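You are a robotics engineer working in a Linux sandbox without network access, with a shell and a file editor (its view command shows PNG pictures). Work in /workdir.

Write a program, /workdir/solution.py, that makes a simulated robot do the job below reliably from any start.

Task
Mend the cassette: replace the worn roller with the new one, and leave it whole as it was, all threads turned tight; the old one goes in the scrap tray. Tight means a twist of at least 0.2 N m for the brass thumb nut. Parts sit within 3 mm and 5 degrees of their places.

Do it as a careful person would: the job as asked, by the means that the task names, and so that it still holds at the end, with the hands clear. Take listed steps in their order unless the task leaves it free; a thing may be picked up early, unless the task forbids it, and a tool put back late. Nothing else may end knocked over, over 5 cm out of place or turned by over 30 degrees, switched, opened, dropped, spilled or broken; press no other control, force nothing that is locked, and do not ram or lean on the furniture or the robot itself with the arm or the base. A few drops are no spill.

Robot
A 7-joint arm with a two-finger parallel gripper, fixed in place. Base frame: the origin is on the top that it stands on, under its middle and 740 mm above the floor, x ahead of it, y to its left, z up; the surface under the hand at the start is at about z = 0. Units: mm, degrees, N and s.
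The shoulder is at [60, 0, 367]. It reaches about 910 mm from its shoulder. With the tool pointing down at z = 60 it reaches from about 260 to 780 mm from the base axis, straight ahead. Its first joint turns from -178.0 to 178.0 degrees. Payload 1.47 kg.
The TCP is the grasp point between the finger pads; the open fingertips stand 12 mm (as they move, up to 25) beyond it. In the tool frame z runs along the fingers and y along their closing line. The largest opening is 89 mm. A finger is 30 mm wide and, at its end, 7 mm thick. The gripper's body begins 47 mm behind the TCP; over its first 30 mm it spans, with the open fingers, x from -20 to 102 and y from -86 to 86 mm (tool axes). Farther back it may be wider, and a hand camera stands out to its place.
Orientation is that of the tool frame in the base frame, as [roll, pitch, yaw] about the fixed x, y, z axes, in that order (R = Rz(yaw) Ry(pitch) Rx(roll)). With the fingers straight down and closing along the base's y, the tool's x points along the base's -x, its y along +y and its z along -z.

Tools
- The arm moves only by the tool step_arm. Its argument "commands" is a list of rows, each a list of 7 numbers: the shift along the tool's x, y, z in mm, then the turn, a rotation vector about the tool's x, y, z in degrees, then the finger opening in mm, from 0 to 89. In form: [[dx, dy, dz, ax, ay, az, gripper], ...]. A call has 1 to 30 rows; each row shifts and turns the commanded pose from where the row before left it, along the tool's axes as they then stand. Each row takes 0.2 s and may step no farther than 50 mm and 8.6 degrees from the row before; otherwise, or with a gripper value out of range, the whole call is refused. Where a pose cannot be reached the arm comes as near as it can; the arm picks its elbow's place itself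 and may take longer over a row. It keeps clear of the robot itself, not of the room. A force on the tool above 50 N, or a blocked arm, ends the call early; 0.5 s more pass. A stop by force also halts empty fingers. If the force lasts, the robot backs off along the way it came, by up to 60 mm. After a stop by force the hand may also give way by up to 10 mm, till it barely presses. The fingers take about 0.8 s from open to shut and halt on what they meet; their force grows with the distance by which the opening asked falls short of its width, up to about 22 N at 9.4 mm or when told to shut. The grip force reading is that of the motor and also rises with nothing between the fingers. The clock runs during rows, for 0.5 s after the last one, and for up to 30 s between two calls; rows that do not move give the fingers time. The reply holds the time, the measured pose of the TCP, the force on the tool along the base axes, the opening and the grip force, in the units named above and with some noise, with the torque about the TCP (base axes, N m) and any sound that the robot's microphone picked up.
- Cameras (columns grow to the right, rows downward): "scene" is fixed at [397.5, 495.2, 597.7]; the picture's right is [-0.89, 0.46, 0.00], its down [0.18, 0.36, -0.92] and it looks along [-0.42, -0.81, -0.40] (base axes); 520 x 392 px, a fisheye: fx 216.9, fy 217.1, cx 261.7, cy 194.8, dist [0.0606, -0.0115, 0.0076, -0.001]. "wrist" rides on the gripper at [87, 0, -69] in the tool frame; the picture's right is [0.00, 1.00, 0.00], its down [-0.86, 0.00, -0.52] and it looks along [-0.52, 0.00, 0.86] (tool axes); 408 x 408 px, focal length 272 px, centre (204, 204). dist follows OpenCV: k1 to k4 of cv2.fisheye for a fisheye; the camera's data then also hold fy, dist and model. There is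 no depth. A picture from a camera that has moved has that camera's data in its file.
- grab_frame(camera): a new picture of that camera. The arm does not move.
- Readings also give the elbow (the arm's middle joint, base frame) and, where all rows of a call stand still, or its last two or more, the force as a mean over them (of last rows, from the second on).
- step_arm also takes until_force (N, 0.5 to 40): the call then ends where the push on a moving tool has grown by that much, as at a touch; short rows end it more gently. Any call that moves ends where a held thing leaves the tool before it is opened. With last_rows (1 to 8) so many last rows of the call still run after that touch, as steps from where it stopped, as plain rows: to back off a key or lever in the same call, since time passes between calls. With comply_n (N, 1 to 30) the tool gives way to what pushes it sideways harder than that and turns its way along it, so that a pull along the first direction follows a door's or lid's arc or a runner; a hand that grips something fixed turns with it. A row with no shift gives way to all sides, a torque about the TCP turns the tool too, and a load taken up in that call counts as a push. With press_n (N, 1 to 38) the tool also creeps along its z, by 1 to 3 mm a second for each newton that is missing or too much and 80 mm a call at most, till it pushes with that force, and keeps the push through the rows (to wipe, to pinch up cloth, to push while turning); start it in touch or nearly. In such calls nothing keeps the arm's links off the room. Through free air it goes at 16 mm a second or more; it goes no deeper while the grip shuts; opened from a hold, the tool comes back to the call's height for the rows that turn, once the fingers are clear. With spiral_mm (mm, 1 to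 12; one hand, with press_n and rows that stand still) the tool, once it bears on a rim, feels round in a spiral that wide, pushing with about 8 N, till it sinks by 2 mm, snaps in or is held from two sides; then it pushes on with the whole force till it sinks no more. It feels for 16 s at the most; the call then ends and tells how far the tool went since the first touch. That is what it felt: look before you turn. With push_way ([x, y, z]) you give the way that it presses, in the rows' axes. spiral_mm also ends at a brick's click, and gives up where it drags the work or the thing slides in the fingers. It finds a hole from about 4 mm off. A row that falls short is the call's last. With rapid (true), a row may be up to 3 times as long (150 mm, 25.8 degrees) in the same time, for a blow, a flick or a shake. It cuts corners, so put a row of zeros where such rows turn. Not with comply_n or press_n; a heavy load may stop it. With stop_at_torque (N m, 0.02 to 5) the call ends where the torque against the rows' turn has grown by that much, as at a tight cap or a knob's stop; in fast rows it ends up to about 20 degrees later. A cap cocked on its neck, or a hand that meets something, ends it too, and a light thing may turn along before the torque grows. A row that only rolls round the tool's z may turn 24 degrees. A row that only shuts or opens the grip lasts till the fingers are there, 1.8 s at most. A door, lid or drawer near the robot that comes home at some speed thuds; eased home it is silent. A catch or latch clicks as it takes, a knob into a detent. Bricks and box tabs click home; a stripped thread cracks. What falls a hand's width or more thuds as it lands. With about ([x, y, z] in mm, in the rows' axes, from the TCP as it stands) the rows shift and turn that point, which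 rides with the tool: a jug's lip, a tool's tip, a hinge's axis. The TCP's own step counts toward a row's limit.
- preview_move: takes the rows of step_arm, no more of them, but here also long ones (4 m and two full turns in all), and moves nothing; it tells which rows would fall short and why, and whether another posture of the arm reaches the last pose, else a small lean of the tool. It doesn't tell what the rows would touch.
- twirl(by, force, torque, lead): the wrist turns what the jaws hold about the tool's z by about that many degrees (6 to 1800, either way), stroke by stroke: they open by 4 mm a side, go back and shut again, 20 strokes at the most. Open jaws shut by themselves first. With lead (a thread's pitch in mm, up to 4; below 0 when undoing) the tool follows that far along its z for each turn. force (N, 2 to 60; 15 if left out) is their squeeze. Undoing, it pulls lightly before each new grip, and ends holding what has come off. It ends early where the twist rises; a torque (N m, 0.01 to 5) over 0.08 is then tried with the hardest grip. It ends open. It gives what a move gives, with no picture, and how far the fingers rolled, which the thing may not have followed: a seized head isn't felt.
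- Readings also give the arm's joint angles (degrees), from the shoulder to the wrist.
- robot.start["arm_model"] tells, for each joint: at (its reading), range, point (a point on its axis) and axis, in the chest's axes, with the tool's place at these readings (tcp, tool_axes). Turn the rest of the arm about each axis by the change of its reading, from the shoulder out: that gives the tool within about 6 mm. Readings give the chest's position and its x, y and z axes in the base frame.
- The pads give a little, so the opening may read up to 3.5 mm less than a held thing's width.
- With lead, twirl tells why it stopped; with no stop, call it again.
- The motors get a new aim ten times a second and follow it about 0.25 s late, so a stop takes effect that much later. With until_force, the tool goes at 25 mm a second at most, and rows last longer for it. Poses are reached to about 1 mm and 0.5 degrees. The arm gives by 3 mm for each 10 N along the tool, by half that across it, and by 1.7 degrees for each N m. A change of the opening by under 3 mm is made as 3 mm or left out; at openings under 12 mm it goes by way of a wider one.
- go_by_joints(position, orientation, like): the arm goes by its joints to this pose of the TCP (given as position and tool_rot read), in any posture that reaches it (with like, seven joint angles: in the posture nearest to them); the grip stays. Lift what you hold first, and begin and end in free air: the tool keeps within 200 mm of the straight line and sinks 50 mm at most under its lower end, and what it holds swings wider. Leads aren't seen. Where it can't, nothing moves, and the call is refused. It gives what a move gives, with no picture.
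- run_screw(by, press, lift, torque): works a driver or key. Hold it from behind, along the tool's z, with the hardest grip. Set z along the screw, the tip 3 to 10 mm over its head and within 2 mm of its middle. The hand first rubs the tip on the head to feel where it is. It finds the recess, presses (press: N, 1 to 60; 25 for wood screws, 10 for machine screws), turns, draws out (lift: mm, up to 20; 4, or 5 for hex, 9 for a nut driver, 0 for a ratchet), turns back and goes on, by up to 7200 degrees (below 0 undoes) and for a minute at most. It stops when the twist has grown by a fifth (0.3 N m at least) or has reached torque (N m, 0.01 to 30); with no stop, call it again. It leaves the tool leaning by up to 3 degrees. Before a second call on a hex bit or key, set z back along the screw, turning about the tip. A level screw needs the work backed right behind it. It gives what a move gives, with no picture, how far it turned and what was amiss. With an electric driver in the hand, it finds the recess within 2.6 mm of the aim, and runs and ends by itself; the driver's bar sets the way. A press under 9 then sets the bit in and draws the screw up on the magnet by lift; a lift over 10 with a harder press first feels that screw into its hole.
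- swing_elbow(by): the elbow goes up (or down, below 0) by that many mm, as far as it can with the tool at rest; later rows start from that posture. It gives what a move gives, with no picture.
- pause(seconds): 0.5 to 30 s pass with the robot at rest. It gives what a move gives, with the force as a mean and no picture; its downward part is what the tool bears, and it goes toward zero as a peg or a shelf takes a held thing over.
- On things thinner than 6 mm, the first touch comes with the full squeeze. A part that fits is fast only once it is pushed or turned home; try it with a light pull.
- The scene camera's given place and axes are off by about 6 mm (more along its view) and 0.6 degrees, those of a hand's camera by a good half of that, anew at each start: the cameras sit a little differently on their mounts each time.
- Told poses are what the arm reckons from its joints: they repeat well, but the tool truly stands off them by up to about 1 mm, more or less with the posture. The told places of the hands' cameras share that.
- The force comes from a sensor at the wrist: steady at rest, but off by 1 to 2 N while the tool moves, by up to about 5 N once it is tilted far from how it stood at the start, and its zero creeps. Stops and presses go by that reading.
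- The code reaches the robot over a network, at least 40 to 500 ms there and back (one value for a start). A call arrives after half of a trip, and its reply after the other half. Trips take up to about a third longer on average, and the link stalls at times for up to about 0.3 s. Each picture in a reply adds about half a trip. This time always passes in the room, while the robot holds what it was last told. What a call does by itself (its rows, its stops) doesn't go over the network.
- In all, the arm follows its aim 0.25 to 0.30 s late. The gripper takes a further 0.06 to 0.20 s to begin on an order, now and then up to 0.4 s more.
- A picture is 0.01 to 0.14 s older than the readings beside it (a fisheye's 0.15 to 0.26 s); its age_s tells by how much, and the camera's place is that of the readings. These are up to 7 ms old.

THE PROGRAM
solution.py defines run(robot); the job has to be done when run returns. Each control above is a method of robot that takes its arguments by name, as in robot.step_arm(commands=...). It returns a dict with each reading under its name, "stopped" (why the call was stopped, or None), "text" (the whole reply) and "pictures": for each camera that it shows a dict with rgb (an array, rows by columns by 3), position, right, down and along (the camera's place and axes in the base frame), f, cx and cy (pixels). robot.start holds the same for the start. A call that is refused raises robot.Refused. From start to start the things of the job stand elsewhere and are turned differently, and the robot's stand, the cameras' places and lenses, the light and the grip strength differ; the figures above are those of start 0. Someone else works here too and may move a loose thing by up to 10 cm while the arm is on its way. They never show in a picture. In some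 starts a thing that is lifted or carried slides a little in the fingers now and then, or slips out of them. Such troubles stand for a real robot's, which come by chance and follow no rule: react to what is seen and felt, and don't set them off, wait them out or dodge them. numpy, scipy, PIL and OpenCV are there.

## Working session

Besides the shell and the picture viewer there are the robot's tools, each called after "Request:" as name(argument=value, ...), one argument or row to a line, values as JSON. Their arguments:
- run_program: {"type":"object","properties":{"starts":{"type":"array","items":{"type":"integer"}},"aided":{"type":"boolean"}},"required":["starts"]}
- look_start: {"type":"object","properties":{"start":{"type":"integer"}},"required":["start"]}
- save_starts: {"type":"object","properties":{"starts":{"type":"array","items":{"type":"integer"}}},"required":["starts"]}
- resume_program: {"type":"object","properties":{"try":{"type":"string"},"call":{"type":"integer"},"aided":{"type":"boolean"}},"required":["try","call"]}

Start 0 reads:
time: 0.0
position: [230.6, 315.5, 373.3]
tool_rot: [-180.0, 0.0, 180.0]
wrist_force: [0.0, 0.1, 0.0]
moment: [-0.02, 0.01, 0.0]
width: 88.8
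grip_force: 0.0
joint angles: [53.6, -23.3, 6.8, 131.9, 2.9, 71.3, -121.0]
elbow: [14.9, -51.0, 657.0]
chest position: [-0.1, 0.0, 367.2]
chest axes: [[1.0, -0.0002, 0.0], [0.0002, 1.0, 0.0], [0.0, 0.0, 1.0]]
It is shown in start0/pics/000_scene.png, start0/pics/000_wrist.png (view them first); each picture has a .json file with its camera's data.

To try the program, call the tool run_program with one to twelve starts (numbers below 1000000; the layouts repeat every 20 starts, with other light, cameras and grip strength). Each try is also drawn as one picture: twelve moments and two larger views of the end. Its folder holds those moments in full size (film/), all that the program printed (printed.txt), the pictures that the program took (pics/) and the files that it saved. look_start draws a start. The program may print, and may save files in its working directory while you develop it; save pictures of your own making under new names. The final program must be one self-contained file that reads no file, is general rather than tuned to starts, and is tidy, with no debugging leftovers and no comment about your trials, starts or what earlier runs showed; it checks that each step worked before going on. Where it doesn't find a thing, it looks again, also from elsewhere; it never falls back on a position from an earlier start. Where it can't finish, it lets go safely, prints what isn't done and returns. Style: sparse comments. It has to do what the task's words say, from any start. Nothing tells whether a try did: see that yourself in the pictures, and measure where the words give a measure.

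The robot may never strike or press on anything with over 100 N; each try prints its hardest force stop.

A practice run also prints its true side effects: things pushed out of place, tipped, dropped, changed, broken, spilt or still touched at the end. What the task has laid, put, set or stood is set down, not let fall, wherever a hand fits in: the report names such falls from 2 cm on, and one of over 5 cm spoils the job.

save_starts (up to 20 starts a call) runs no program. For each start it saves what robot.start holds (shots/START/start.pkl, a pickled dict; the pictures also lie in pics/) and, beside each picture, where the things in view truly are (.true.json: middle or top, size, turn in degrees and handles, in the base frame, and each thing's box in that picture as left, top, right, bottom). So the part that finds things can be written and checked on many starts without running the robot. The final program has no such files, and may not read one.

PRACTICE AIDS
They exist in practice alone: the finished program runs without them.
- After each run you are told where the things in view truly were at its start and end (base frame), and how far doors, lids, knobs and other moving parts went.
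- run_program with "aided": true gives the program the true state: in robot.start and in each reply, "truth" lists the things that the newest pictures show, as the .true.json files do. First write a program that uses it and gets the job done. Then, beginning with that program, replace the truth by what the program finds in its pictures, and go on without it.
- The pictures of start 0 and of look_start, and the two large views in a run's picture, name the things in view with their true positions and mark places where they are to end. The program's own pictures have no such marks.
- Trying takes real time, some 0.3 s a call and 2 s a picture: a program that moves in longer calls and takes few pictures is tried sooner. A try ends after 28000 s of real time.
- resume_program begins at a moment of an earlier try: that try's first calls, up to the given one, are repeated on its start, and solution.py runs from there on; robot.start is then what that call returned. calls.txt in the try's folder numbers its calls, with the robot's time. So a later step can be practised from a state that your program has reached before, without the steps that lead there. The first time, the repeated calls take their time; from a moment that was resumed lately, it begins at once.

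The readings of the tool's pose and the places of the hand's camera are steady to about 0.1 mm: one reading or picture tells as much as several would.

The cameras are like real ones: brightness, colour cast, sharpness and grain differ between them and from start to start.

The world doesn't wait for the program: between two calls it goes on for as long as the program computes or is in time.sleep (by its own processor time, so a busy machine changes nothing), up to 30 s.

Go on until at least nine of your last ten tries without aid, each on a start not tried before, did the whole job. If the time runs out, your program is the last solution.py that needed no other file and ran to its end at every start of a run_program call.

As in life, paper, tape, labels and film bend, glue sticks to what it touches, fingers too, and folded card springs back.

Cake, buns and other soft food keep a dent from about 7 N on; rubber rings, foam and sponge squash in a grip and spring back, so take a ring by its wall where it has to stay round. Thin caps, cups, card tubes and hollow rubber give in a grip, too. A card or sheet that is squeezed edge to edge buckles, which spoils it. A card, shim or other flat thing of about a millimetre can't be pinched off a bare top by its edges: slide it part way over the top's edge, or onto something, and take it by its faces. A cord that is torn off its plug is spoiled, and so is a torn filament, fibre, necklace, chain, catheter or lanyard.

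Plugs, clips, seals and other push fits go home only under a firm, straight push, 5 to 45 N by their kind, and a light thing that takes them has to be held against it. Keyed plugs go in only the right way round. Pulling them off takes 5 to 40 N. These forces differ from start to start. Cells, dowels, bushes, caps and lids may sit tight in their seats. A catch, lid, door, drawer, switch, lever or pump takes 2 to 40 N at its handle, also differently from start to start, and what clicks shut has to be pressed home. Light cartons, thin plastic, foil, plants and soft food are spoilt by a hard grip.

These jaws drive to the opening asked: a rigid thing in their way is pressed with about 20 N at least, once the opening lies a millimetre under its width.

```bash
cd /workdir; ls -laR . | head -50; cat start0/pics/*.json; nproc; python3 --version
```

```text
.:
total 16
drwxr-xr-x  4 agent agent 4096 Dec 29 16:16 .
drwxr-xr-x 22 root  root  4096 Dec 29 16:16 ..
drwxr-xr-x  2 agent agent 4096 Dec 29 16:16 pics
drwxr-xr-x  3 agent agent 4096 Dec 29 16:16 start0

./pics:
total 8
drwxr-xr-x 2 agent agent 4096 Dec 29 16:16 .
drwxr-xr-x 4 agent agent 4096 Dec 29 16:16 ..

./start0:
total 12
drwxr-xr-x 3 agent agent 4096 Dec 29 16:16 .
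drwxr-xr-x 4 agent agent 4096 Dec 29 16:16 ..
drwxr-xr-x 2 agent agent 4096 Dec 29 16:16 pics

./start0/pics:
total 556
drwxr-xr-x 2 agent agent   4096 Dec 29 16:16 .
drwxr-xr-x 3 agent agent   4096 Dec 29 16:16 ..
-rw-r--r-- 1 agent agent    270 Jan  1  1970 000_scene.json
-rw-r--r-- 1 agent agent 339104 Jan  1  1970 000_scene.png
-rw-r--r-- 1 agent agent    192 Jan  1  1970 000_wrist.json
-rw-r--r-- 1 agent agent 209050 Jan  1  1970 000_wrist.png
{"position": [397.5, 495.2, 597.7], "right": [-0.8883, 0.4593, 0.0], "down": [0.1838, 0.3555, -0.9164], "along": [-0.4209, -0.814, -0.4002], "f": 216.9, "cx": 261.7, "cy": 194.8, "fy": 217.1, "dist": [0.0606, -0.0115, 0.0076, -0.001], "model": "fisheye", "age_s": 0.234}{"position": [144.1, 315.3, 443.4], "right": [0.0016, 1.0, 0.0015], "down": [0.8555, -0.0022, 0.5179], "along": [0.5179, 0.0005, -0.8555], "f": 272.3, "cx": 204.0, "cy": 204.0, "age_s": 0.127}2
Python 3.13.15
```

View /workdir/start0/pics/000_scene.png

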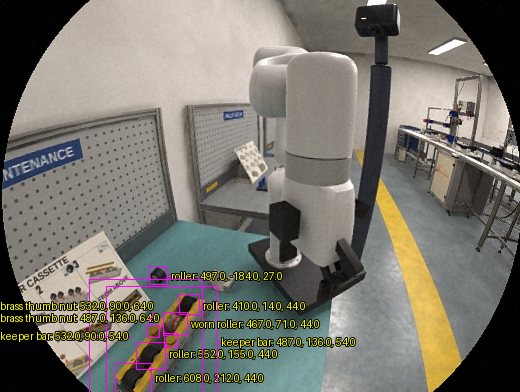

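View /workdir/start0/pics/000_wrist.png

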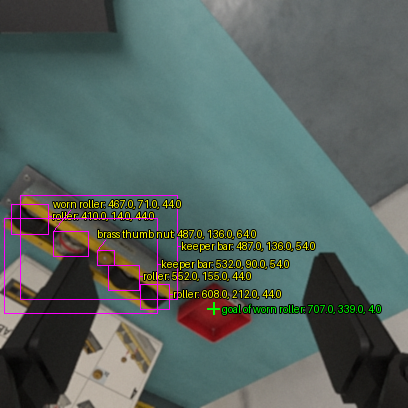

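Request:
save_starts(
  starts=[0,1,2,3,4,5,6,7,8,9,10,11,12,13,14,15,16,17,18,19],
)

```text
shots/0: start.pkl, pics/000_scene.true.json, pics/000_wrist.true.json
shots/1: start.pkl, pics/000_scene.true.json, pics/000_wrist.true.json
shots/2: start.pkl, pics/000_scene.true.json, pics/000_wrist.true.json
shots/3: start.pkl, pics/000_scene.true.json, pics/000_wrist.true.json
shots/4: start.pkl, pics/000_scene.true.json, pics/000_wrist.true.json
shots/5: start.pkl, pics/000_scene.true.json, pics/000_wrist.true.json
shots/6: start.pkl, pics/000_scene.true.json, pics/000_wrist.true.json
shots/7: start.pkl, pics/000_scene.true.json, pics/000_wrist.true.json
shots/8: start.pkl, pics/000_scene.true.json, pics/000_wrist.true.json
shots/9: start.pkl, pics/000_scene.true.json, pics/000_wrist.true.json
shots/10: start.pkl, pics/000_scene.true.json, pics/000_wrist.true.json
shots/11: start.pkl, pics/000_scene.true.json, pics/000_wrist.true.json
shots/12: start.pkl, pics/000_scene.true.json, pics/000_wrist.true.json
shots/13: start.pkl, pics/000_scene.true.json, pics/000_wrist.true.json
shots/14: start.pkl, pics/000_scene.true.json, pics/000_wrist.true.json
shots/15: start.pkl, pics/000_scene.true.json, pics/000_wrist.true.json
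shots/16: start.pkl, pics/000_scene.true.json, pics/000_wrist.true.json
shots/17: start.pkl, pics/000_scene.true.json, pics/000_wrist.true.json
shots/18: start.pkl, pics/000_scene.true.json, pics/000_wrist.true.json
shots/19: start.pkl, pics/000_scene.true.json, pics/000_wrist.true.json
```

```bash
cd /workdir; ls shots/0 shots/0/pics; cat shots/0/pics/*.true.json; python3 -c "
import pickle
d=pickle.load(open('shots/0/start.pkl','rb'))
for k,v in d.items():
    if k=='pictures':
        for c,p in v.items(): print(c,{a:(b if a!='rgb' else b.shape) for a,b in p.items()})
    else: print(k,v)
"; pip list 2>/dev/null
```

```text
shots/0:
pics
start.pkl

shots/0/pics:
000_scene.json
000_scene.png
000_scene.true.json
000_wrist.json
000_wrist.png
000_wrist.true.json
{"time_s": 0.0, "things": [{"name": "roller", "centre": [608.0, 212.0, 44.0], "size": [54.0, 68.0, 54.0], "yaw": -135.0, "tilt": 0, "foot_top_z": [17.0, 71.0], "box": [115, 363, 151, 396]}, {"name": "roller", "centre": [552.0, 155.0, 44.0], "size": [54.0, 68.0, 54.0], "yaw": -135.0, "tilt": 0, "foot_top_z": [17.0, 71.0], "box": [136, 342, 165, 369]}, {"name": "roller", "centre": [497.0, -184.0, 27.0], "size": [54.0, 68.0, 54.0], "yaw": -41.0, "tilt": 79, "foot_top_z": [-5.0, 58.0], "box": [149, 266, 167, 284]}, {"name": "roller", "centre": [410.0, 14.0, 44.0], "size": [54.0, 68.0, 54.0], "yaw": -135.0, "tilt": 0, "foot_top_z": [17.0, 71.0], "box": [179, 294, 199, 314]}, {"name": "keeper bar", "centre": [487.0, 136.0, 54.0], "size": [330.0, 18.0, 8.0], "yaw": -135.0, "tilt": 0, "foot_top_z": [50.0, 58.0], "box": [106, 286, 217, 409]}, {"name": "keeper bar", "centre": [532.0, 90.0, 54.0], "size": [330.0, 18.0, 8.0], "yaw": -135.0, "tilt": 0, "foot_top_z": [50.0, 58.0], "box": [89, 279, 202, 399]}, {"name": "brass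 thumb nut", "centre": [487.0, 136.0, 64.0], "size": [28.0, 28.0, 12.0], "yaw": -135.0, "tilt": 0, "foot_top_z": [58.0, 70.0], "box": [164, 333, 177, 347]}, {"name": "brass thumb nut", "centre": [532.0, 90.0, 64.0], "size": [28.0, 28.0, 12.0], "yaw": -135.0, "tilt": 0, "foot_top_z": [58.0, 70.0], "box": [147, 325, 159, 337]}, {"name": "worn roller", "centre": [467.0, 71.0, 44.0], "size": [54.0, 68.0, 54.0], "yaw": -135.0, "tilt": 0, "foot_top_z": [17.0, 71.0], "box": [163, 312, 187, 335]}, {"name": "scrap tray", "top": [707.0, 339.0, 4.0], "size": [122.0, 122.0], "yaw": -135.0}]}{"time_s": 0.0, "things": [{"name": "roller", "centre": [608.0, 212.0, 44.0], "size": [54.0, 68.0, 54.0], "yaw": -135.0, "tilt": 0, "foot_top_z": [17.0, 71.0], "box": [140, 284, 169, 309]}, {"name": "roller", "centre": [552.0, 155.0, 44.0], "size": [54.0, 68.0, 54.0], "yaw": -135.0, "tilt": 0, "foot_top_z": [17.0, 71.0], "box": [108, 265, 139, 290]}, {"name": "roller", "centre": [497.0, -184.0, 27.0], "size": [54.0, 68.0, 54.0], "yaw": -41.0, "tilt": 79, "foot_top_z": [-5.0, 58.0]}, {"name": "roller", "centre": [410.0, 14.0, 44.0], "size": [54.0, 68.0, 54.0], "yaw": -135.0, "tilt": 0, "foot_top_z": [17.0, 71.0], "box": [11, 204, 48, 234]}, {"name": "keeper bar", "centre": [487.0, 136.0, 54.0], "size": [330.0, 18.0, 8.0], "yaw": -135.0, "tilt": 0, "foot_top_z": [50.0, 58.0], "box": [20, 195, 177, 299]}, {"name": "keeper bar", "centre": [532.0, 90.0, 54.0], "size": [330.0, 18.0, 8.0], "yaw": -135.0, "tilt": 0, "foot_top_z": [50.0, 58.0], "box": [4, 218, 157, 313]}, {"name": "brass thumb nut", "centre": [487.0, 136.0, 64.0], "size": [28.0, 28.0, 12.0], "yaw": -135.0, "tilt": 0, "foot_top_z": [58.0, 70.0], "box": [97, 250, 114, 265]}, {"name": "brass thumb nut", "centre": [532.0, 90.0, 64.0], "size":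 [28.0, 28.0, 12.0], "yaw": -135.0, "tilt": 0, "foot_top_z": [58.0, 70.0]}, {"name": "worn roller", "centre": [467.0, 71.0, 44.0], "size": [54.0, 68.0, 54.0], "yaw": -135.0, "tilt": 0, "foot_top_z": [17.0, 71.0], "box": [53, 231, 88, 256]}, {"name": "scrap tray", "top": [707.0, 339.0, 4.0], "size": [122.0, 122.0], "yaw": -135.0}]}stopped None
text time: 0.0
position: [230.6, 315.5, 373.3]
tool_rot: [-180.0, 0.0, 180.0]
wrist_force: [0.0, 0.1, 0.0]
moment: [-0.02, 0.01, 0.0]
width: 88.8
grip_force: 0.0
joint angles: [53.6, -23.3, 6.8, 131.9, 2.9, 71.3, -121.0]
elbow: [14.9, -51.0, 657.0]
chest position: [-0.1, 0.0, 367.2]
chest axes: [[1.0, -0.0002, 0.0], [0.0002, 1.0, 0.0], [0.0, 0.0, 1.0]]
time 0.0
position [230.6, 315.5, 373.3]
tool_rot [-180.0, 0.0, 180.0]
wrist_force [0.0, 0.1, 0.0]
moment [-0.02, 0.01, 0.0]
width 88.8
grip_force 0.0
joint angles [53.6, -23.3, 6.8, 131.9, 2.9, 71.3, -121.0]
elbow [14.9, -51.0, 657.0]
chest position [-0.1, 0.0, 367.2]
chest axes [[1.0, -0.0002, 0.0], [0.0002, 1.0, 0.0], [0.0, 0.0, 1.0]]
scene {'position': array([397.5, 495.2, 597.7]), 'right': array([-0.8883,  0.4593,  0.    ]), 'down': array([ 0.1838,  0.3555, -0.9164]), 'along': array([-0.4209, -0.814 , -0.4002]), 'f': 216.9, 'cx': 261.7, 'cy': 194.8, 'fy': 217.1, 'dist': array([ 0.0606, -0.0115,  0.0076, -0.001 ]), 'model': 'fisheye', 'age_s': 0.234, 'rgb': (392, 520, 3)}
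wrist {'position': array([144.1, 315.3, 443.4]), 'right': array([0.0016, 1.    , 0.0015]), 'down': array([ 0.8555, -0.0022,  0.5179]), 'along': array([ 5.179e-01,  5.000e-04, -8.555e-01]), 'f': 272.3, 'cx': 204.0, 'cy': 204.0, 'age_s': 0.127, 'rgb': (408, 408, 3)}
arm_model {'at': [53.58, -23.29, 6.85, 131.87, 2.87, 71.28, -121.04], 'range': [[-175.0, 175.0], [-116.0, 118.0], [-175.0, 175.0], [-3.0, 181.0], [-175.0, 175.0], [-95.0, 178.0], [-175.0, 175.0]], 'point': [[60.0, 0.0, 0.0], [60.0, 0.0, 0.0], [-8.8, -93.2, 269.2], [14.6, -51.0, 289.8], [191.4, 250.2, 253.2], [191.4, 250.2, 253.2], [230.6, 315.4, 156.3]], 'axis': [[0.0, 0.0, 1.0], [-0.8046, 0.5938, 0.0], [-0.2348, -0.3181, 0.9185], [-0.8639, 0.5014, -0.0471], [0.4885, 0.8115, -0.3207], [-0.8567, 0.5158, 0.0003], [-0.0001, 0.0003, -1.0]], 'slides': [False, False, False, False, False, False, False], 'tcp': [230.6, 315.4, 6.5], 'tool_axes': [[-1.0, 0.0001, 0.0001], [0.0001, 1.0, 0.0003], [-0.0001, 0.0003, -1.0]]}
```

```bash
cd /workdir; mkdir -p tmp; python3 -c "
import pickle,cv2,numpy as np
W=[];S=[]
for i in range(20):
    d=pickle.load(open(f'shots/{i}/start.pkl','rb'))
    w=d['pictures']['wrist']['rgb'][:,:,::-1].copy(); s=d['pictures']['scene']['rgb'][:,:,::-1].copy()
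    cv2.putText(w,str(i),(5,25),0,1,(0,255,255),2);cv2.putText(s,str(i),(5,25),0,1,(0,255,255),2)
    W.append(w);S.append(s)
    print(i,d['position'],d['tool_rot'],d['pictures']['scene']['position'],d['pictures']['scene']['along'],w.shape,s.shape,d['pictures']['wrist']['f'])
cv2.imwrite('tmp/W.png',np.vstack([np.hstack(W[i:i+5]) for i in range(0,20,5)]))
cv2.imwrite('tmp/S.png',np.vstack([np.hstack(S[i:i+4]) for i in range(0,20,4)]))
"
```

```text
0 [230.6, 315.5, 373.3] [-180.0, 0.0, 180.0] [397.5 495.2 597.7] [-0.4209 -0.814  -0.4002] (408, 408, 3) (392, 520, 3) 272.3
1 [167.5, 344.0, 277.6] [-179.9, 0.0, 180.0] [401.1 499.8 594.3] [ 0.1855 -0.0369 -0.982 ] (408, 408, 3) (392, 520, 3) 272.3
2 [466.8, 259.1, 269.4] [-180.0, 0.0, -180.0] [ 54.9 499.5 756.8] [ 0.8303 -0.0749 -0.5523] (408, 408, 3) (392, 520, 3) 272.3
3 [449.1, -111.9, 309.2] [-180.0, -0.1, 180.0] [  55.1 -650.   597.2] [ 0.8684 -0.0025 -0.4959] (408, 408, 3) (392, 520, 3) 272.3
4 [149.0, 397.3, 325.1] [180.0, 0.1, -179.8] [ 51.6 645.8 756.2] [ 0.2776 -0.7112 -0.6459] (408, 408, 3) (392, 520, 3) 272.3
5 [-67.7, 471.7, 335.2] [180.0, 0.0, -179.9] [  54.4 -648.1  756.6] [ 0.742   0.3319 -0.5825] (408, 408, 3) (392, 520, 3) 272.3
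6 [173.9, 329.6, 311.2] [179.9, 0.0, 179.9] [397.2 499.9 594.9] [-0.4878 -0.0157 -0.8728] (408, 408, 3) (392, 520, 3) 272.3
7 [390.9, 363.7, 354.3] [180.0, 0.0, -180.0] [221.7 500.9 594.5] [ 0.2839  0.1588 -0.9456] (408, 408, 3) (392, 520, 3) 272.3
8 [307.1, 311.6, 306.2] [180.0, 0.0, 180.0] [ 53.6 498.7 755.7] [ 0.6296 -0.2145 -0.7467] (408, 408, 3) (392, 520, 3) 272.3
9 [406.4, 221.2, 352.9] [-180.0, 0.0, -180.0] [ 50.  500.2 754.2] [-0.0152  0.0386 -0.9991] (408, 408, 3) (392, 520, 3) 272.3
10 [76.0, 521.7, 301.0] [179.9, 0.0, 179.9] [400.8 645.5 756.4] [ 0.125  -0.7658 -0.6309] (408, 408, 3) (392, 520, 3) 272.3
11 [381.1, 89.9, 369.1] [180.0, 0.0, 179.9] [ 53.8 495.9 598.5] [ 0.6606 -0.7035 -0.262 ] (408, 408, 3) (392, 520, 3) 272.3
12 [260.4, 255.1, 336.6] [-179.9, 0.0, -179.9] [401.6 645.1 597.2] [ 0.2694 -0.8315 -0.4859] (408, 408, 3) (392, 520, 3) 272.3
13 [233.5, 390.8, 284.4] [-180.0, 0.0, -180.0] [ 396.8 -498.3  755.5] [-0.5382  0.2976 -0.7885] (408, 408, 3) (392, 520, 3) 272.3
14 [445.0, 292.2, 295.0] [180.0, -0.1, -180.0] [401.8 495.9 596.2] [ 0.3073 -0.6919 -0.6533] (408, 408, 3) (392, 520, 3) 272.3
15 [178.7, 459.2, 291.1] [180.0, 0.0, 179.9] [ 396.3 -647.3  756.4] [-0.6353  0.4645 -0.617 ] (408, 408, 3) (392, 520, 3) 272.3
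16 [449.7, 287.9, 324.3] [180.0, 0.1, -180.0] [223.7 500.1 595.5] [ 0.6347  0.0108 -0.7727] (408, 408, 3) (392, 520, 3) 272.3
17 [327.7, 252.8, 295.9] [-179.9, -0.1, -180.0] [ 221.1 -496.2  755.7] [ 0.1807  0.6449 -0.7426] (408, 408, 3) (392, 520, 3) 272.3
18 [380.1, 95.7, 375.2] [-180.0, 0.0, 180.0] [ 222.8 -645.2  601.8] [0.4924 0.8133 0.3101] (408, 408, 3) (392, 520, 3) 272.3
19 [417.4, -145.2, 332.9] [-180.0, 0.0, -180.0] [  53.4 -645.6  598.1] [ 0.5716  0.7535 -0.3247] (408, 408, 3) (392, 520, 3) 272.3
```

View /workdir/tmp/W.png

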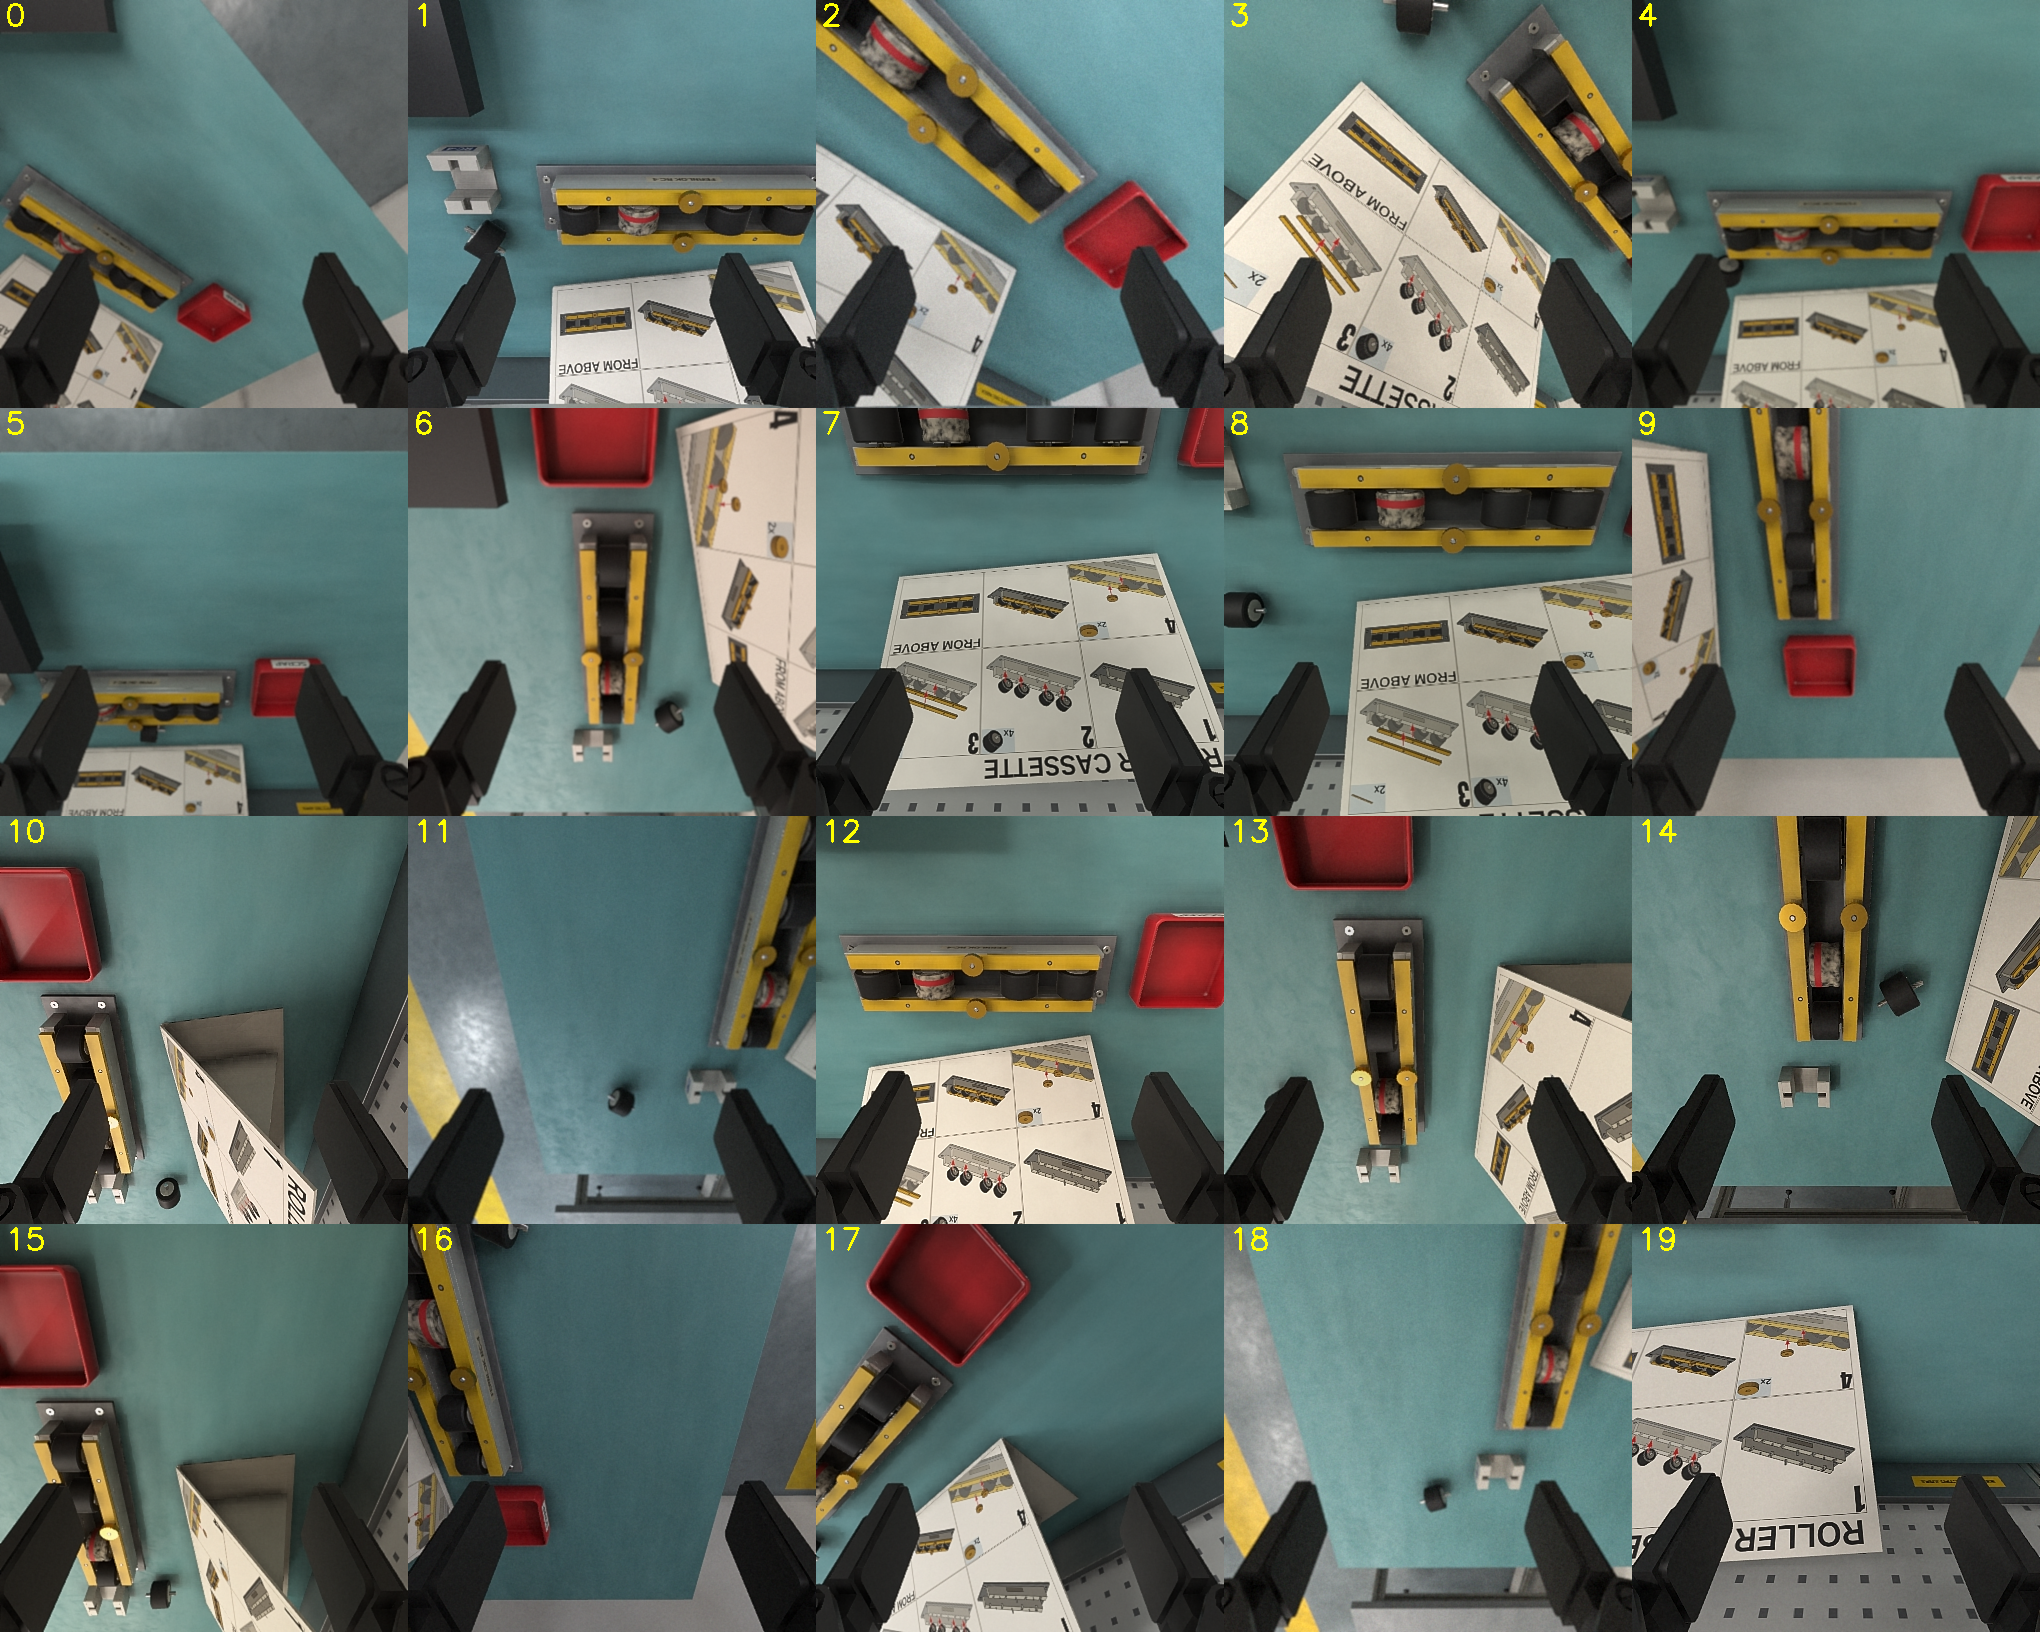

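View /workdir/tmp/S.png

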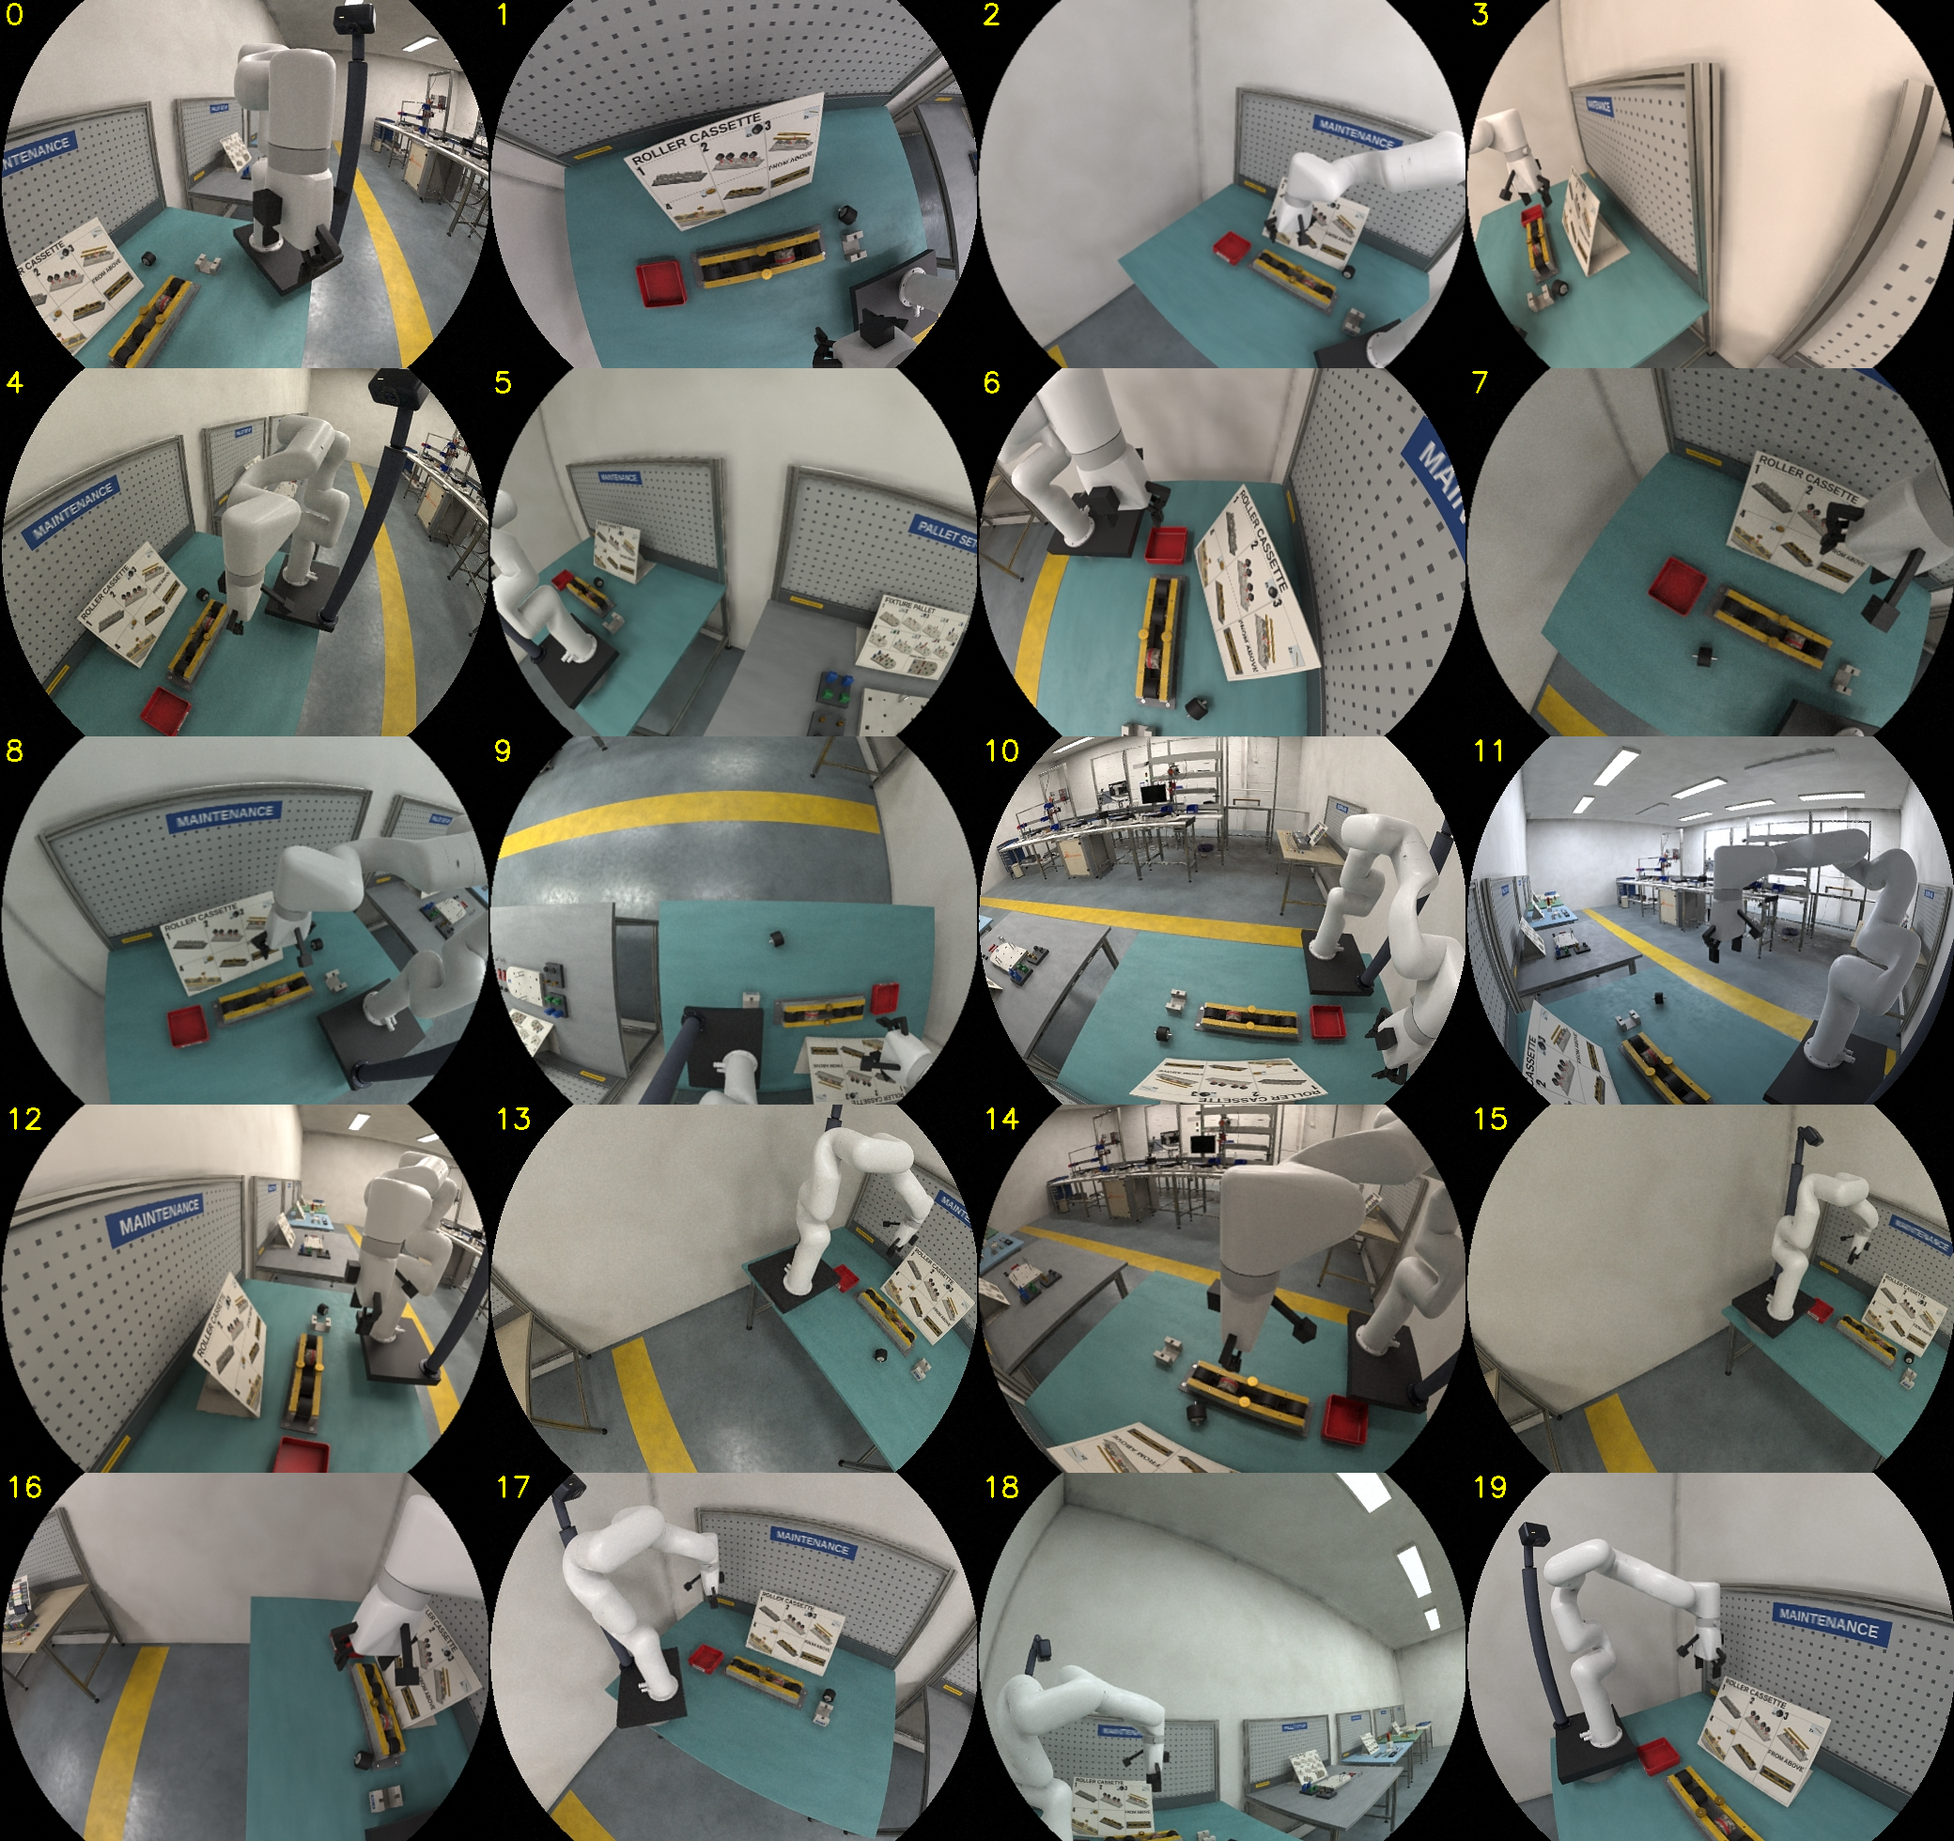

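```bash
cd /workdir; python3 -c "
import json,numpy as np
for i in range(20):
    T={}
    for c in ['scene','wrist']:
        for t in json.load(open(f'shots/{i}/pics/000_{c}.true.json'))['things']:
            p=t.get('centre',t.get('top'))
            T[(t['name'],tuple(p))]=t
    print('---',i, len(T))
    print('; '.join(f\"{n[:6]} {[int(x) for x in p]} y{t['yaw']:.0f}\"+(f' t{t[\"tilt\"]}' if t.get('tilt') else '') for (n,p),t in T.items()))
    if i: print({(t['name'],tuple(t['size'])) for t in T.values()}-S0)
    else: S0={(t['name'],tuple(t['size'])) for t in T.values()}
"
```

```text
--- 0 10
roller [608, 212, 44] y-135; roller [552, 155, 44] y-135; roller [497, -184, 27] y-41 t79; roller [410, 14, 44] y-135; keeper [487, 136, 54] y-135; keeper [532, 90, 54] y-135; brass  [487, 136, 64] y-135; brass  [532, 90, 64] y-135; worn r [467, 71, 44] y-135; scrap  [707, 339, 4] y-135
--- 1 12
roller [280, 580, 44] y-90; roller [280, 500, 44] y-90; roller [338, 153, 27] y135 t79; roller [280, 300, 44] y-90; keeper [248, 440, 54] y-90; keeper [312, 440, 54] y-90; brass  [248, 440, 64] y-90; brass  [312, 440, 64] y-90; worn r [280, 380, 44] y-90; scrap  [260, 740, 4] y-90; roller [240, 150, 20] y-90; leafle [529, 458, 133] y-81
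{('leaflet', (420.0, 193.0, 265.0)), ('roller stand', (60.0, 84.0, 40.0))}
--- 2 13
roller [537, 283, 44] y-135; roller [481, 226, 44] y-135; roller [417, -76, 27] y37 t79; roller [339, 85, 44] y-135; keeper [416, 206, 54] y-135; keeper [461, 161, 54] y-135; brass  [416, 206, 64] y-135; brass  [461, 161, 64] y-135; worn r [396, 141, 44] y-135; scrap  [636, 410, 4] y-135; leafle [652, 30, 133] y-131; scrap  [636, 410, 20] y-135; roller [205, 7, 20] y-135
{('leaflet', (420.0, 193.0, 265.0)), ('scrap tray', (130.0, 130.0, 40.0)), ('roller stand', (60.0, 84.0, 40.0))}
--- 3 12
roller [608, 212, 44] y-135; roller [552, 155, 44] y-135; roller [332, -127, 27] y174 t79; roller [410, 14, 44] y-135; keeper [487, 136, 54] y-135; keeper [532, 90, 54] y-135; brass  [487, 136, 64] y-135; brass  [532, 90, 64] y-135; worn r [467, 71, 44] y-135; scrap  [707, 339, 4] y-135; leafle [623, -110, 133] y-133; roller [276, -64, 20] y-135
{('leaflet', (420.0, 193.0, 265.0)), ('roller stand', (60.0, 84.0, 40.0))}
--- 4 10
roller [330, 530, 44] y-90; roller [330, 450, 44] y-90; roller [431, 200, 27] y72 t79; roller [330, 250, 44] y-90; keeper [298, 390, 54] y-90; keeper [362, 390, 54] y-90; brass  [298, 390, 64] y-90; brass  [362, 390, 64] y-90; worn r [330, 330, 44] y-90; scrap  [310, 690, 4] y-90
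set()
--- 5 10
roller [280, 480, 44] y-90; roller [280, 400, 44] y-90; roller [380, 356, 27] y173 t79; roller [280, 200, 44] y-90; keeper [248, 340, 54] y-90; keeper [312, 340, 54] y-90; brass  [248, 340, 64] y-90; brass  [312, 340, 64] y-90; worn r [280, 280, 44] y-90; scrap  [260, 640, 4] y-90
set()
--- 6 12
roller [220, 330, 44] y0; roller [300, 330, 44] y0; roller [546, 444, 27] y-134 t79; roller [500, 330, 44] y0; keeper [360, 298, 54] y0; keeper [360, 362, 54] y0; brass  [360, 298, 64] y0; brass  [360, 362, 64] y0; worn r [420, 330, 44] y0; scrap  [60, 310, 4] y0; scrap  [60, 310, 20] y0; leafle [240, 555, 133] y17
{('leaflet', (420.0, 193.0, 265.0)), ('scrap tray', (130.0, 130.0, 40.0))}
--- 7 11
roller [280, 480, 44] y-90; roller [280, 400, 44] y-90; roller [127, 476, 27] y22 t79; roller [280, 200, 44] y-90; keeper [248, 340, 54] y-90; keeper [312, 340, 54] y-90; brass  [248, 340, 64] y-90; brass  [312, 340, 64] y-90; worn r [280, 280, 44] y-90; scrap  [260, 640, 4] y-90; leafle [563, 382, 133] y-85
{('leaflet', (420.0, 193.0, 265.0))}
--- 8 13
roller [280, 480, 44] y-90; roller [280, 400, 44] y-90; roller [427, 33, 27] y-2 t79; roller [280, 200, 44] y-90; keeper [248, 340, 54] y-90; keeper [312, 340, 54] y-90; brass  [248, 340, 64] y-90; brass  [312, 340, 64] y-90; worn r [280, 280, 44] y-90; scrap  [260, 640, 4] y-90; leafle [498, 420, 133] y-84; roller [240, 50, 20] y-90; scrap  [260, 640, 20] y-90
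{('leaflet', (420.0, 193.0, 265.0)), ('scrap tray', (130.0, 130.0, 40.0)), ('roller stand', (60.0, 84.0, 40.0))}
--- 9 12
roller [530, 170, 44] y180; roller [450, 170, 44] y180; roller [190, 458, 27] y111 t79; roller [250, 170, 44] y180; keeper [390, 202, 54] y-180; keeper [390, 138, 54] y-180; brass  [390, 202, 64] y-180; brass  [390, 138, 64] y-180; worn r [330, 170, 44] y180; scrap  [690, 190, 4] y180; leafle [520, -81, 133] y170; scrap  [690, 190, 20] y180
{('leaflet', (420.0, 193.0, 265.0)), ('scrap tray', (130.0, 130.0, 40.0))}
--- 10 12
roller [220, 330, 44] y0; roller [300, 330, 44] y0; roller [658, 433, 27] y95 t79; roller [500, 330, 44] y0; keeper [360, 298, 54] y0; keeper [360, 362, 54] y0; brass  [360, 298, 64] y0; brass  [360, 362, 64] y0; worn r [420, 330, 44] y0; scrap  [60, 310, 4] y0; scrap  [60, 310, 20] y0; leafle [405, 574, 133] y9
{('leaflet', (420.0, 193.0, 265.0)), ('scrap tray', (130.0, 130.0, 40.0))}
--- 11 10
roller [270, 330, 44] y0; roller [350, 330, 44] y0; roller [739, 108, 27] y-36 t79; roller [550, 330, 44] y0; keeper [410, 298, 54] y0; keeper [410, 362, 54] y0; brass  [410, 298, 64] y0; brass  [410, 362, 64] y0; worn r [470, 330, 44] y0; scrap  [110, 310, 4] y0
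set()
--- 12 12
roller [330, 330, 44] y-90; roller [330, 250, 44] y-90; roller [280, -207, 27] y51 t79; roller [330, 50, 44] y-90; keeper [298, 190, 54] y-90; keeper [362, 190, 54] y-90; brass  [298, 190, 64] y-90; brass  [362, 190, 64] y-90; worn r [330, 130, 44] y-90; scrap  [310, 490, 4] y-90; scrap  [310, 490, 20] y-90; leafle [581, 186, 133] y-79
{('leaflet', (420.0, 193.0, 265.0)), ('scrap tray', (130.0, 130.0, 40.0))}
--- 13 12
roller [270, 330, 44] y0; roller [350, 330, 44] y0; roller [510, 146, 27] y-145 t79; roller [550, 330, 44] y0; keeper [410, 298, 54] y0; keeper [410, 362, 54] y0; brass  [410, 298, 64] y0; brass  [410, 362, 64] y0; worn r [470, 330, 44] y0; scrap  [110, 310, 4] y0; scrap  [110, 310, 20] y0; leafle [479, 583, 133] y1
{('leaflet', (420.0, 193.0, 265.0)), ('scrap tray', (130.0, 130.0, 40.0))}
--- 14 13
roller [270, 280, 44] y0; roller [350, 280, 44] y0; roller [518, 381, 27] y-147 t79; roller [550, 280, 44] y0; keeper [410, 248, 54] y0; keeper [410, 312, 54] y0; brass  [410, 248, 64] y0; brass  [410, 312, 64] y0; worn r [470, 280, 44] y0; scrap  [110, 260, 4] y0; leafle [443, 574, 133] y0; roller [700, 240, 20] y0; scrap  [110, 260, 20] y0
{('leaflet', (420.0, 193.0, 265.0)), ('scrap tray', (130.0, 130.0, 40.0)), ('roller stand', (60.0, 84.0, 40.0))}
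--- 15 11
roller [320, 280, 44] y0; roller [400, 280, 44] y0; roller [716, 365, 27] y7 t79; roller [600, 280, 44] y0; keeper [460, 248, 54] y0; keeper [460, 312, 54] y0; brass  [460, 248, 64] y0; brass  [460, 312, 64] y0; worn r [520, 280, 44] y0; scrap  [160, 260, 4] y0; scrap  [160, 260, 20] y0
{('scrap tray', (130.0, 130.0, 40.0))}
--- 16 11
roller [630, 70, 44] y180; roller [550, 70, 44] y180; roller [323, 166, 27] y-23 t79; roller [350, 70, 44] y180; keeper [490, 102, 54] y-180; keeper [490, 38, 54] y-180; brass  [490, 102, 64] y-180; brass  [490, 38, 64] y-180; worn r [430, 70, 44] y180; scrap  [790, 90, 4] y180; roller [200, 110, 20] y180
{('roller stand', (60.0, 84.0, 40.0))}
--- 17 11
roller [389, 78, 44] y-45; roller [445, 21, 44] y-45; roller [735, -187, 27] y-52 t79; roller [587, -120, 44] y-45; keeper [465, -44, 54] y-45; keeper [511, 1, 54] y-45; brass  [511, 1, 64] y-45; worn r [530, -64, 44] y-45; scrap  [262, 177, 4] y-45; scrap  [262, 177, 20] y-45; leafle [695, 143, 133] y-45
{('leaflet', (420.0, 193.0, 265.0)), ('scrap tray', (130.0, 130.0, 40.0))}
--- 18 9
roller [220, 280, 44] y0; roller [300, 280, 44] y0; roller [716, 113, 27] y-158 t79; roller [500, 280, 44] y0; keeper [360, 248, 54] y0; keeper [360, 312, 54] y0; brass  [360, 248, 64] y0; brass  [360, 312, 64] y0; worn r [420, 280, 44] y0
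set()
--- 19 12
roller [230, -270, 44] y-90; roller [230, -350, 44] y-90; roller [11, -494, 27] y-145 t79; roller [230, -550, 44] y-90; keeper [198, -410, 54] y-90; keeper [262, -410, 54] y-90; brass  [198, -410, 64] y-90; brass  [262, -410, 64] y-90; worn r [230, -470, 44] y-90; scrap  [210, -110, 4] y-90; leafle [499, -323, 133] y-84; scrap  [210, -110, 20] y-90
{('leaflet', (420.0, 193.0, 265.0)), ('scrap tray', (130.0, 130.0, 40.0))}
```

```bash
cd /workdir; cat > solution.py <<'EOF'
import numpy as np, os, sys, time
from scipy.spatial.transform import Rotation as Rot

def pose(r):
    return np.array(r['position'],float), Rot.from_euler('xyz', r['tool_rot'], degrees=True).as_matrix()
def down(h, tilt=0):
    R=Rot.from_euler('xyz',[180,0,h],degrees=True).as_matrix()
    return R@Rot.from_euler('y',tilt,degrees=True).as_matrix()
class A:
    def __init__(s,robot):
        s.robot=robot; s.r=robot.start; s.g=89
    def go(s,p,R,turn=None,**kw):
        p0,R0=pose(s.r)
        rv=Rot.from_matrix(R0.T@R).as_rotvec(degrees=True)
        n=int(max(1,np.ceil(np.linalg.norm(p-p0)/40),np.ceil(np.linalg.norm(rv)/8)))
        rows=[];Rc=R0
        for i in range(n):
            rows.append([*map(float,Rc.T@(p-p0)/n),*map(float,rv/n),s.g]);Rc=Rc@Rot.from_rotvec(rv/n,degrees=True).as_matrix()
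        for i in range(0,n,30):
            s.r=s.robot.step_arm(commands=rows[i:i+30],**kw)
        p1,R1=pose(s.r)
        print('go',np.round(p,1),'err',np.round(p1-p,2),np.round(Rot.from_matrix(R.T@R1).as_rotvec(degrees=True),2),s.r['stopped'],s.r['joint angles'],list(s.r['pictures']),s.r['time'])
def run(robot):
    print(os.getcwd(), os.listdir('.'), os.path.exists('/workdir/shots'), sys.version)
    print([m for m in dir(robot) if not m.startswith('_')])
    a=A(robot)
    print(robot.start['truth'])
    C=np.array([330,190,0.])
    a.go(np.array([300,190,250.]),down(180))
    print(a.r['text'])
    r=robot.grab_frame(camera='wrist'); print(r['text'], r.keys())
    a.go(C+[0,0,130],down(180))
    robot.grab_frame(camera='wrist')
    a.go(C+[-32,0,100],down(180))
    robot.grab_frame(camera='wrist')
    a.go(C+[-32,-70,100],down(180))
    robot.grab_frame(camera='wrist')
    a.go(C+[0,0,130],down(90))
    robot.grab_frame(camera='wrist')
    a.go(C+[0,-100,110],down(90))
    robot.grab_frame(camera='wrist')
    a.go(C+[0,-100,110],down(0))
    robot.grab_frame(camera='wrist')
    a.go(C+[0,-100,110],down(-90))
    robot.grab_frame(camera='wrist')
    a.go(np.array([280,-207,130.]),down(-39))
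    robot.grab_frame(camera='wrist')
    a.go(np.array([280,-207,90.]),down(51))
    robot.grab_frame(camera='wrist')
    a.go(np.array([280,-207,300.]),down(51))
    a.go(np.array([380,186,260.]),down(120))
    a.go(np.array([380,186,240.]),down(180,25))
    robot.grab_frame(camera='wrist')
    a.go(np.array([400,286,240.]),down(180,-25))
    robot.grab_frame(camera='wrist')
    a.go(np.array([400,100,240.]),down(180,-25))
    robot.grab_frame(camera='wrist')
EOF
```

```text
(no output)
```

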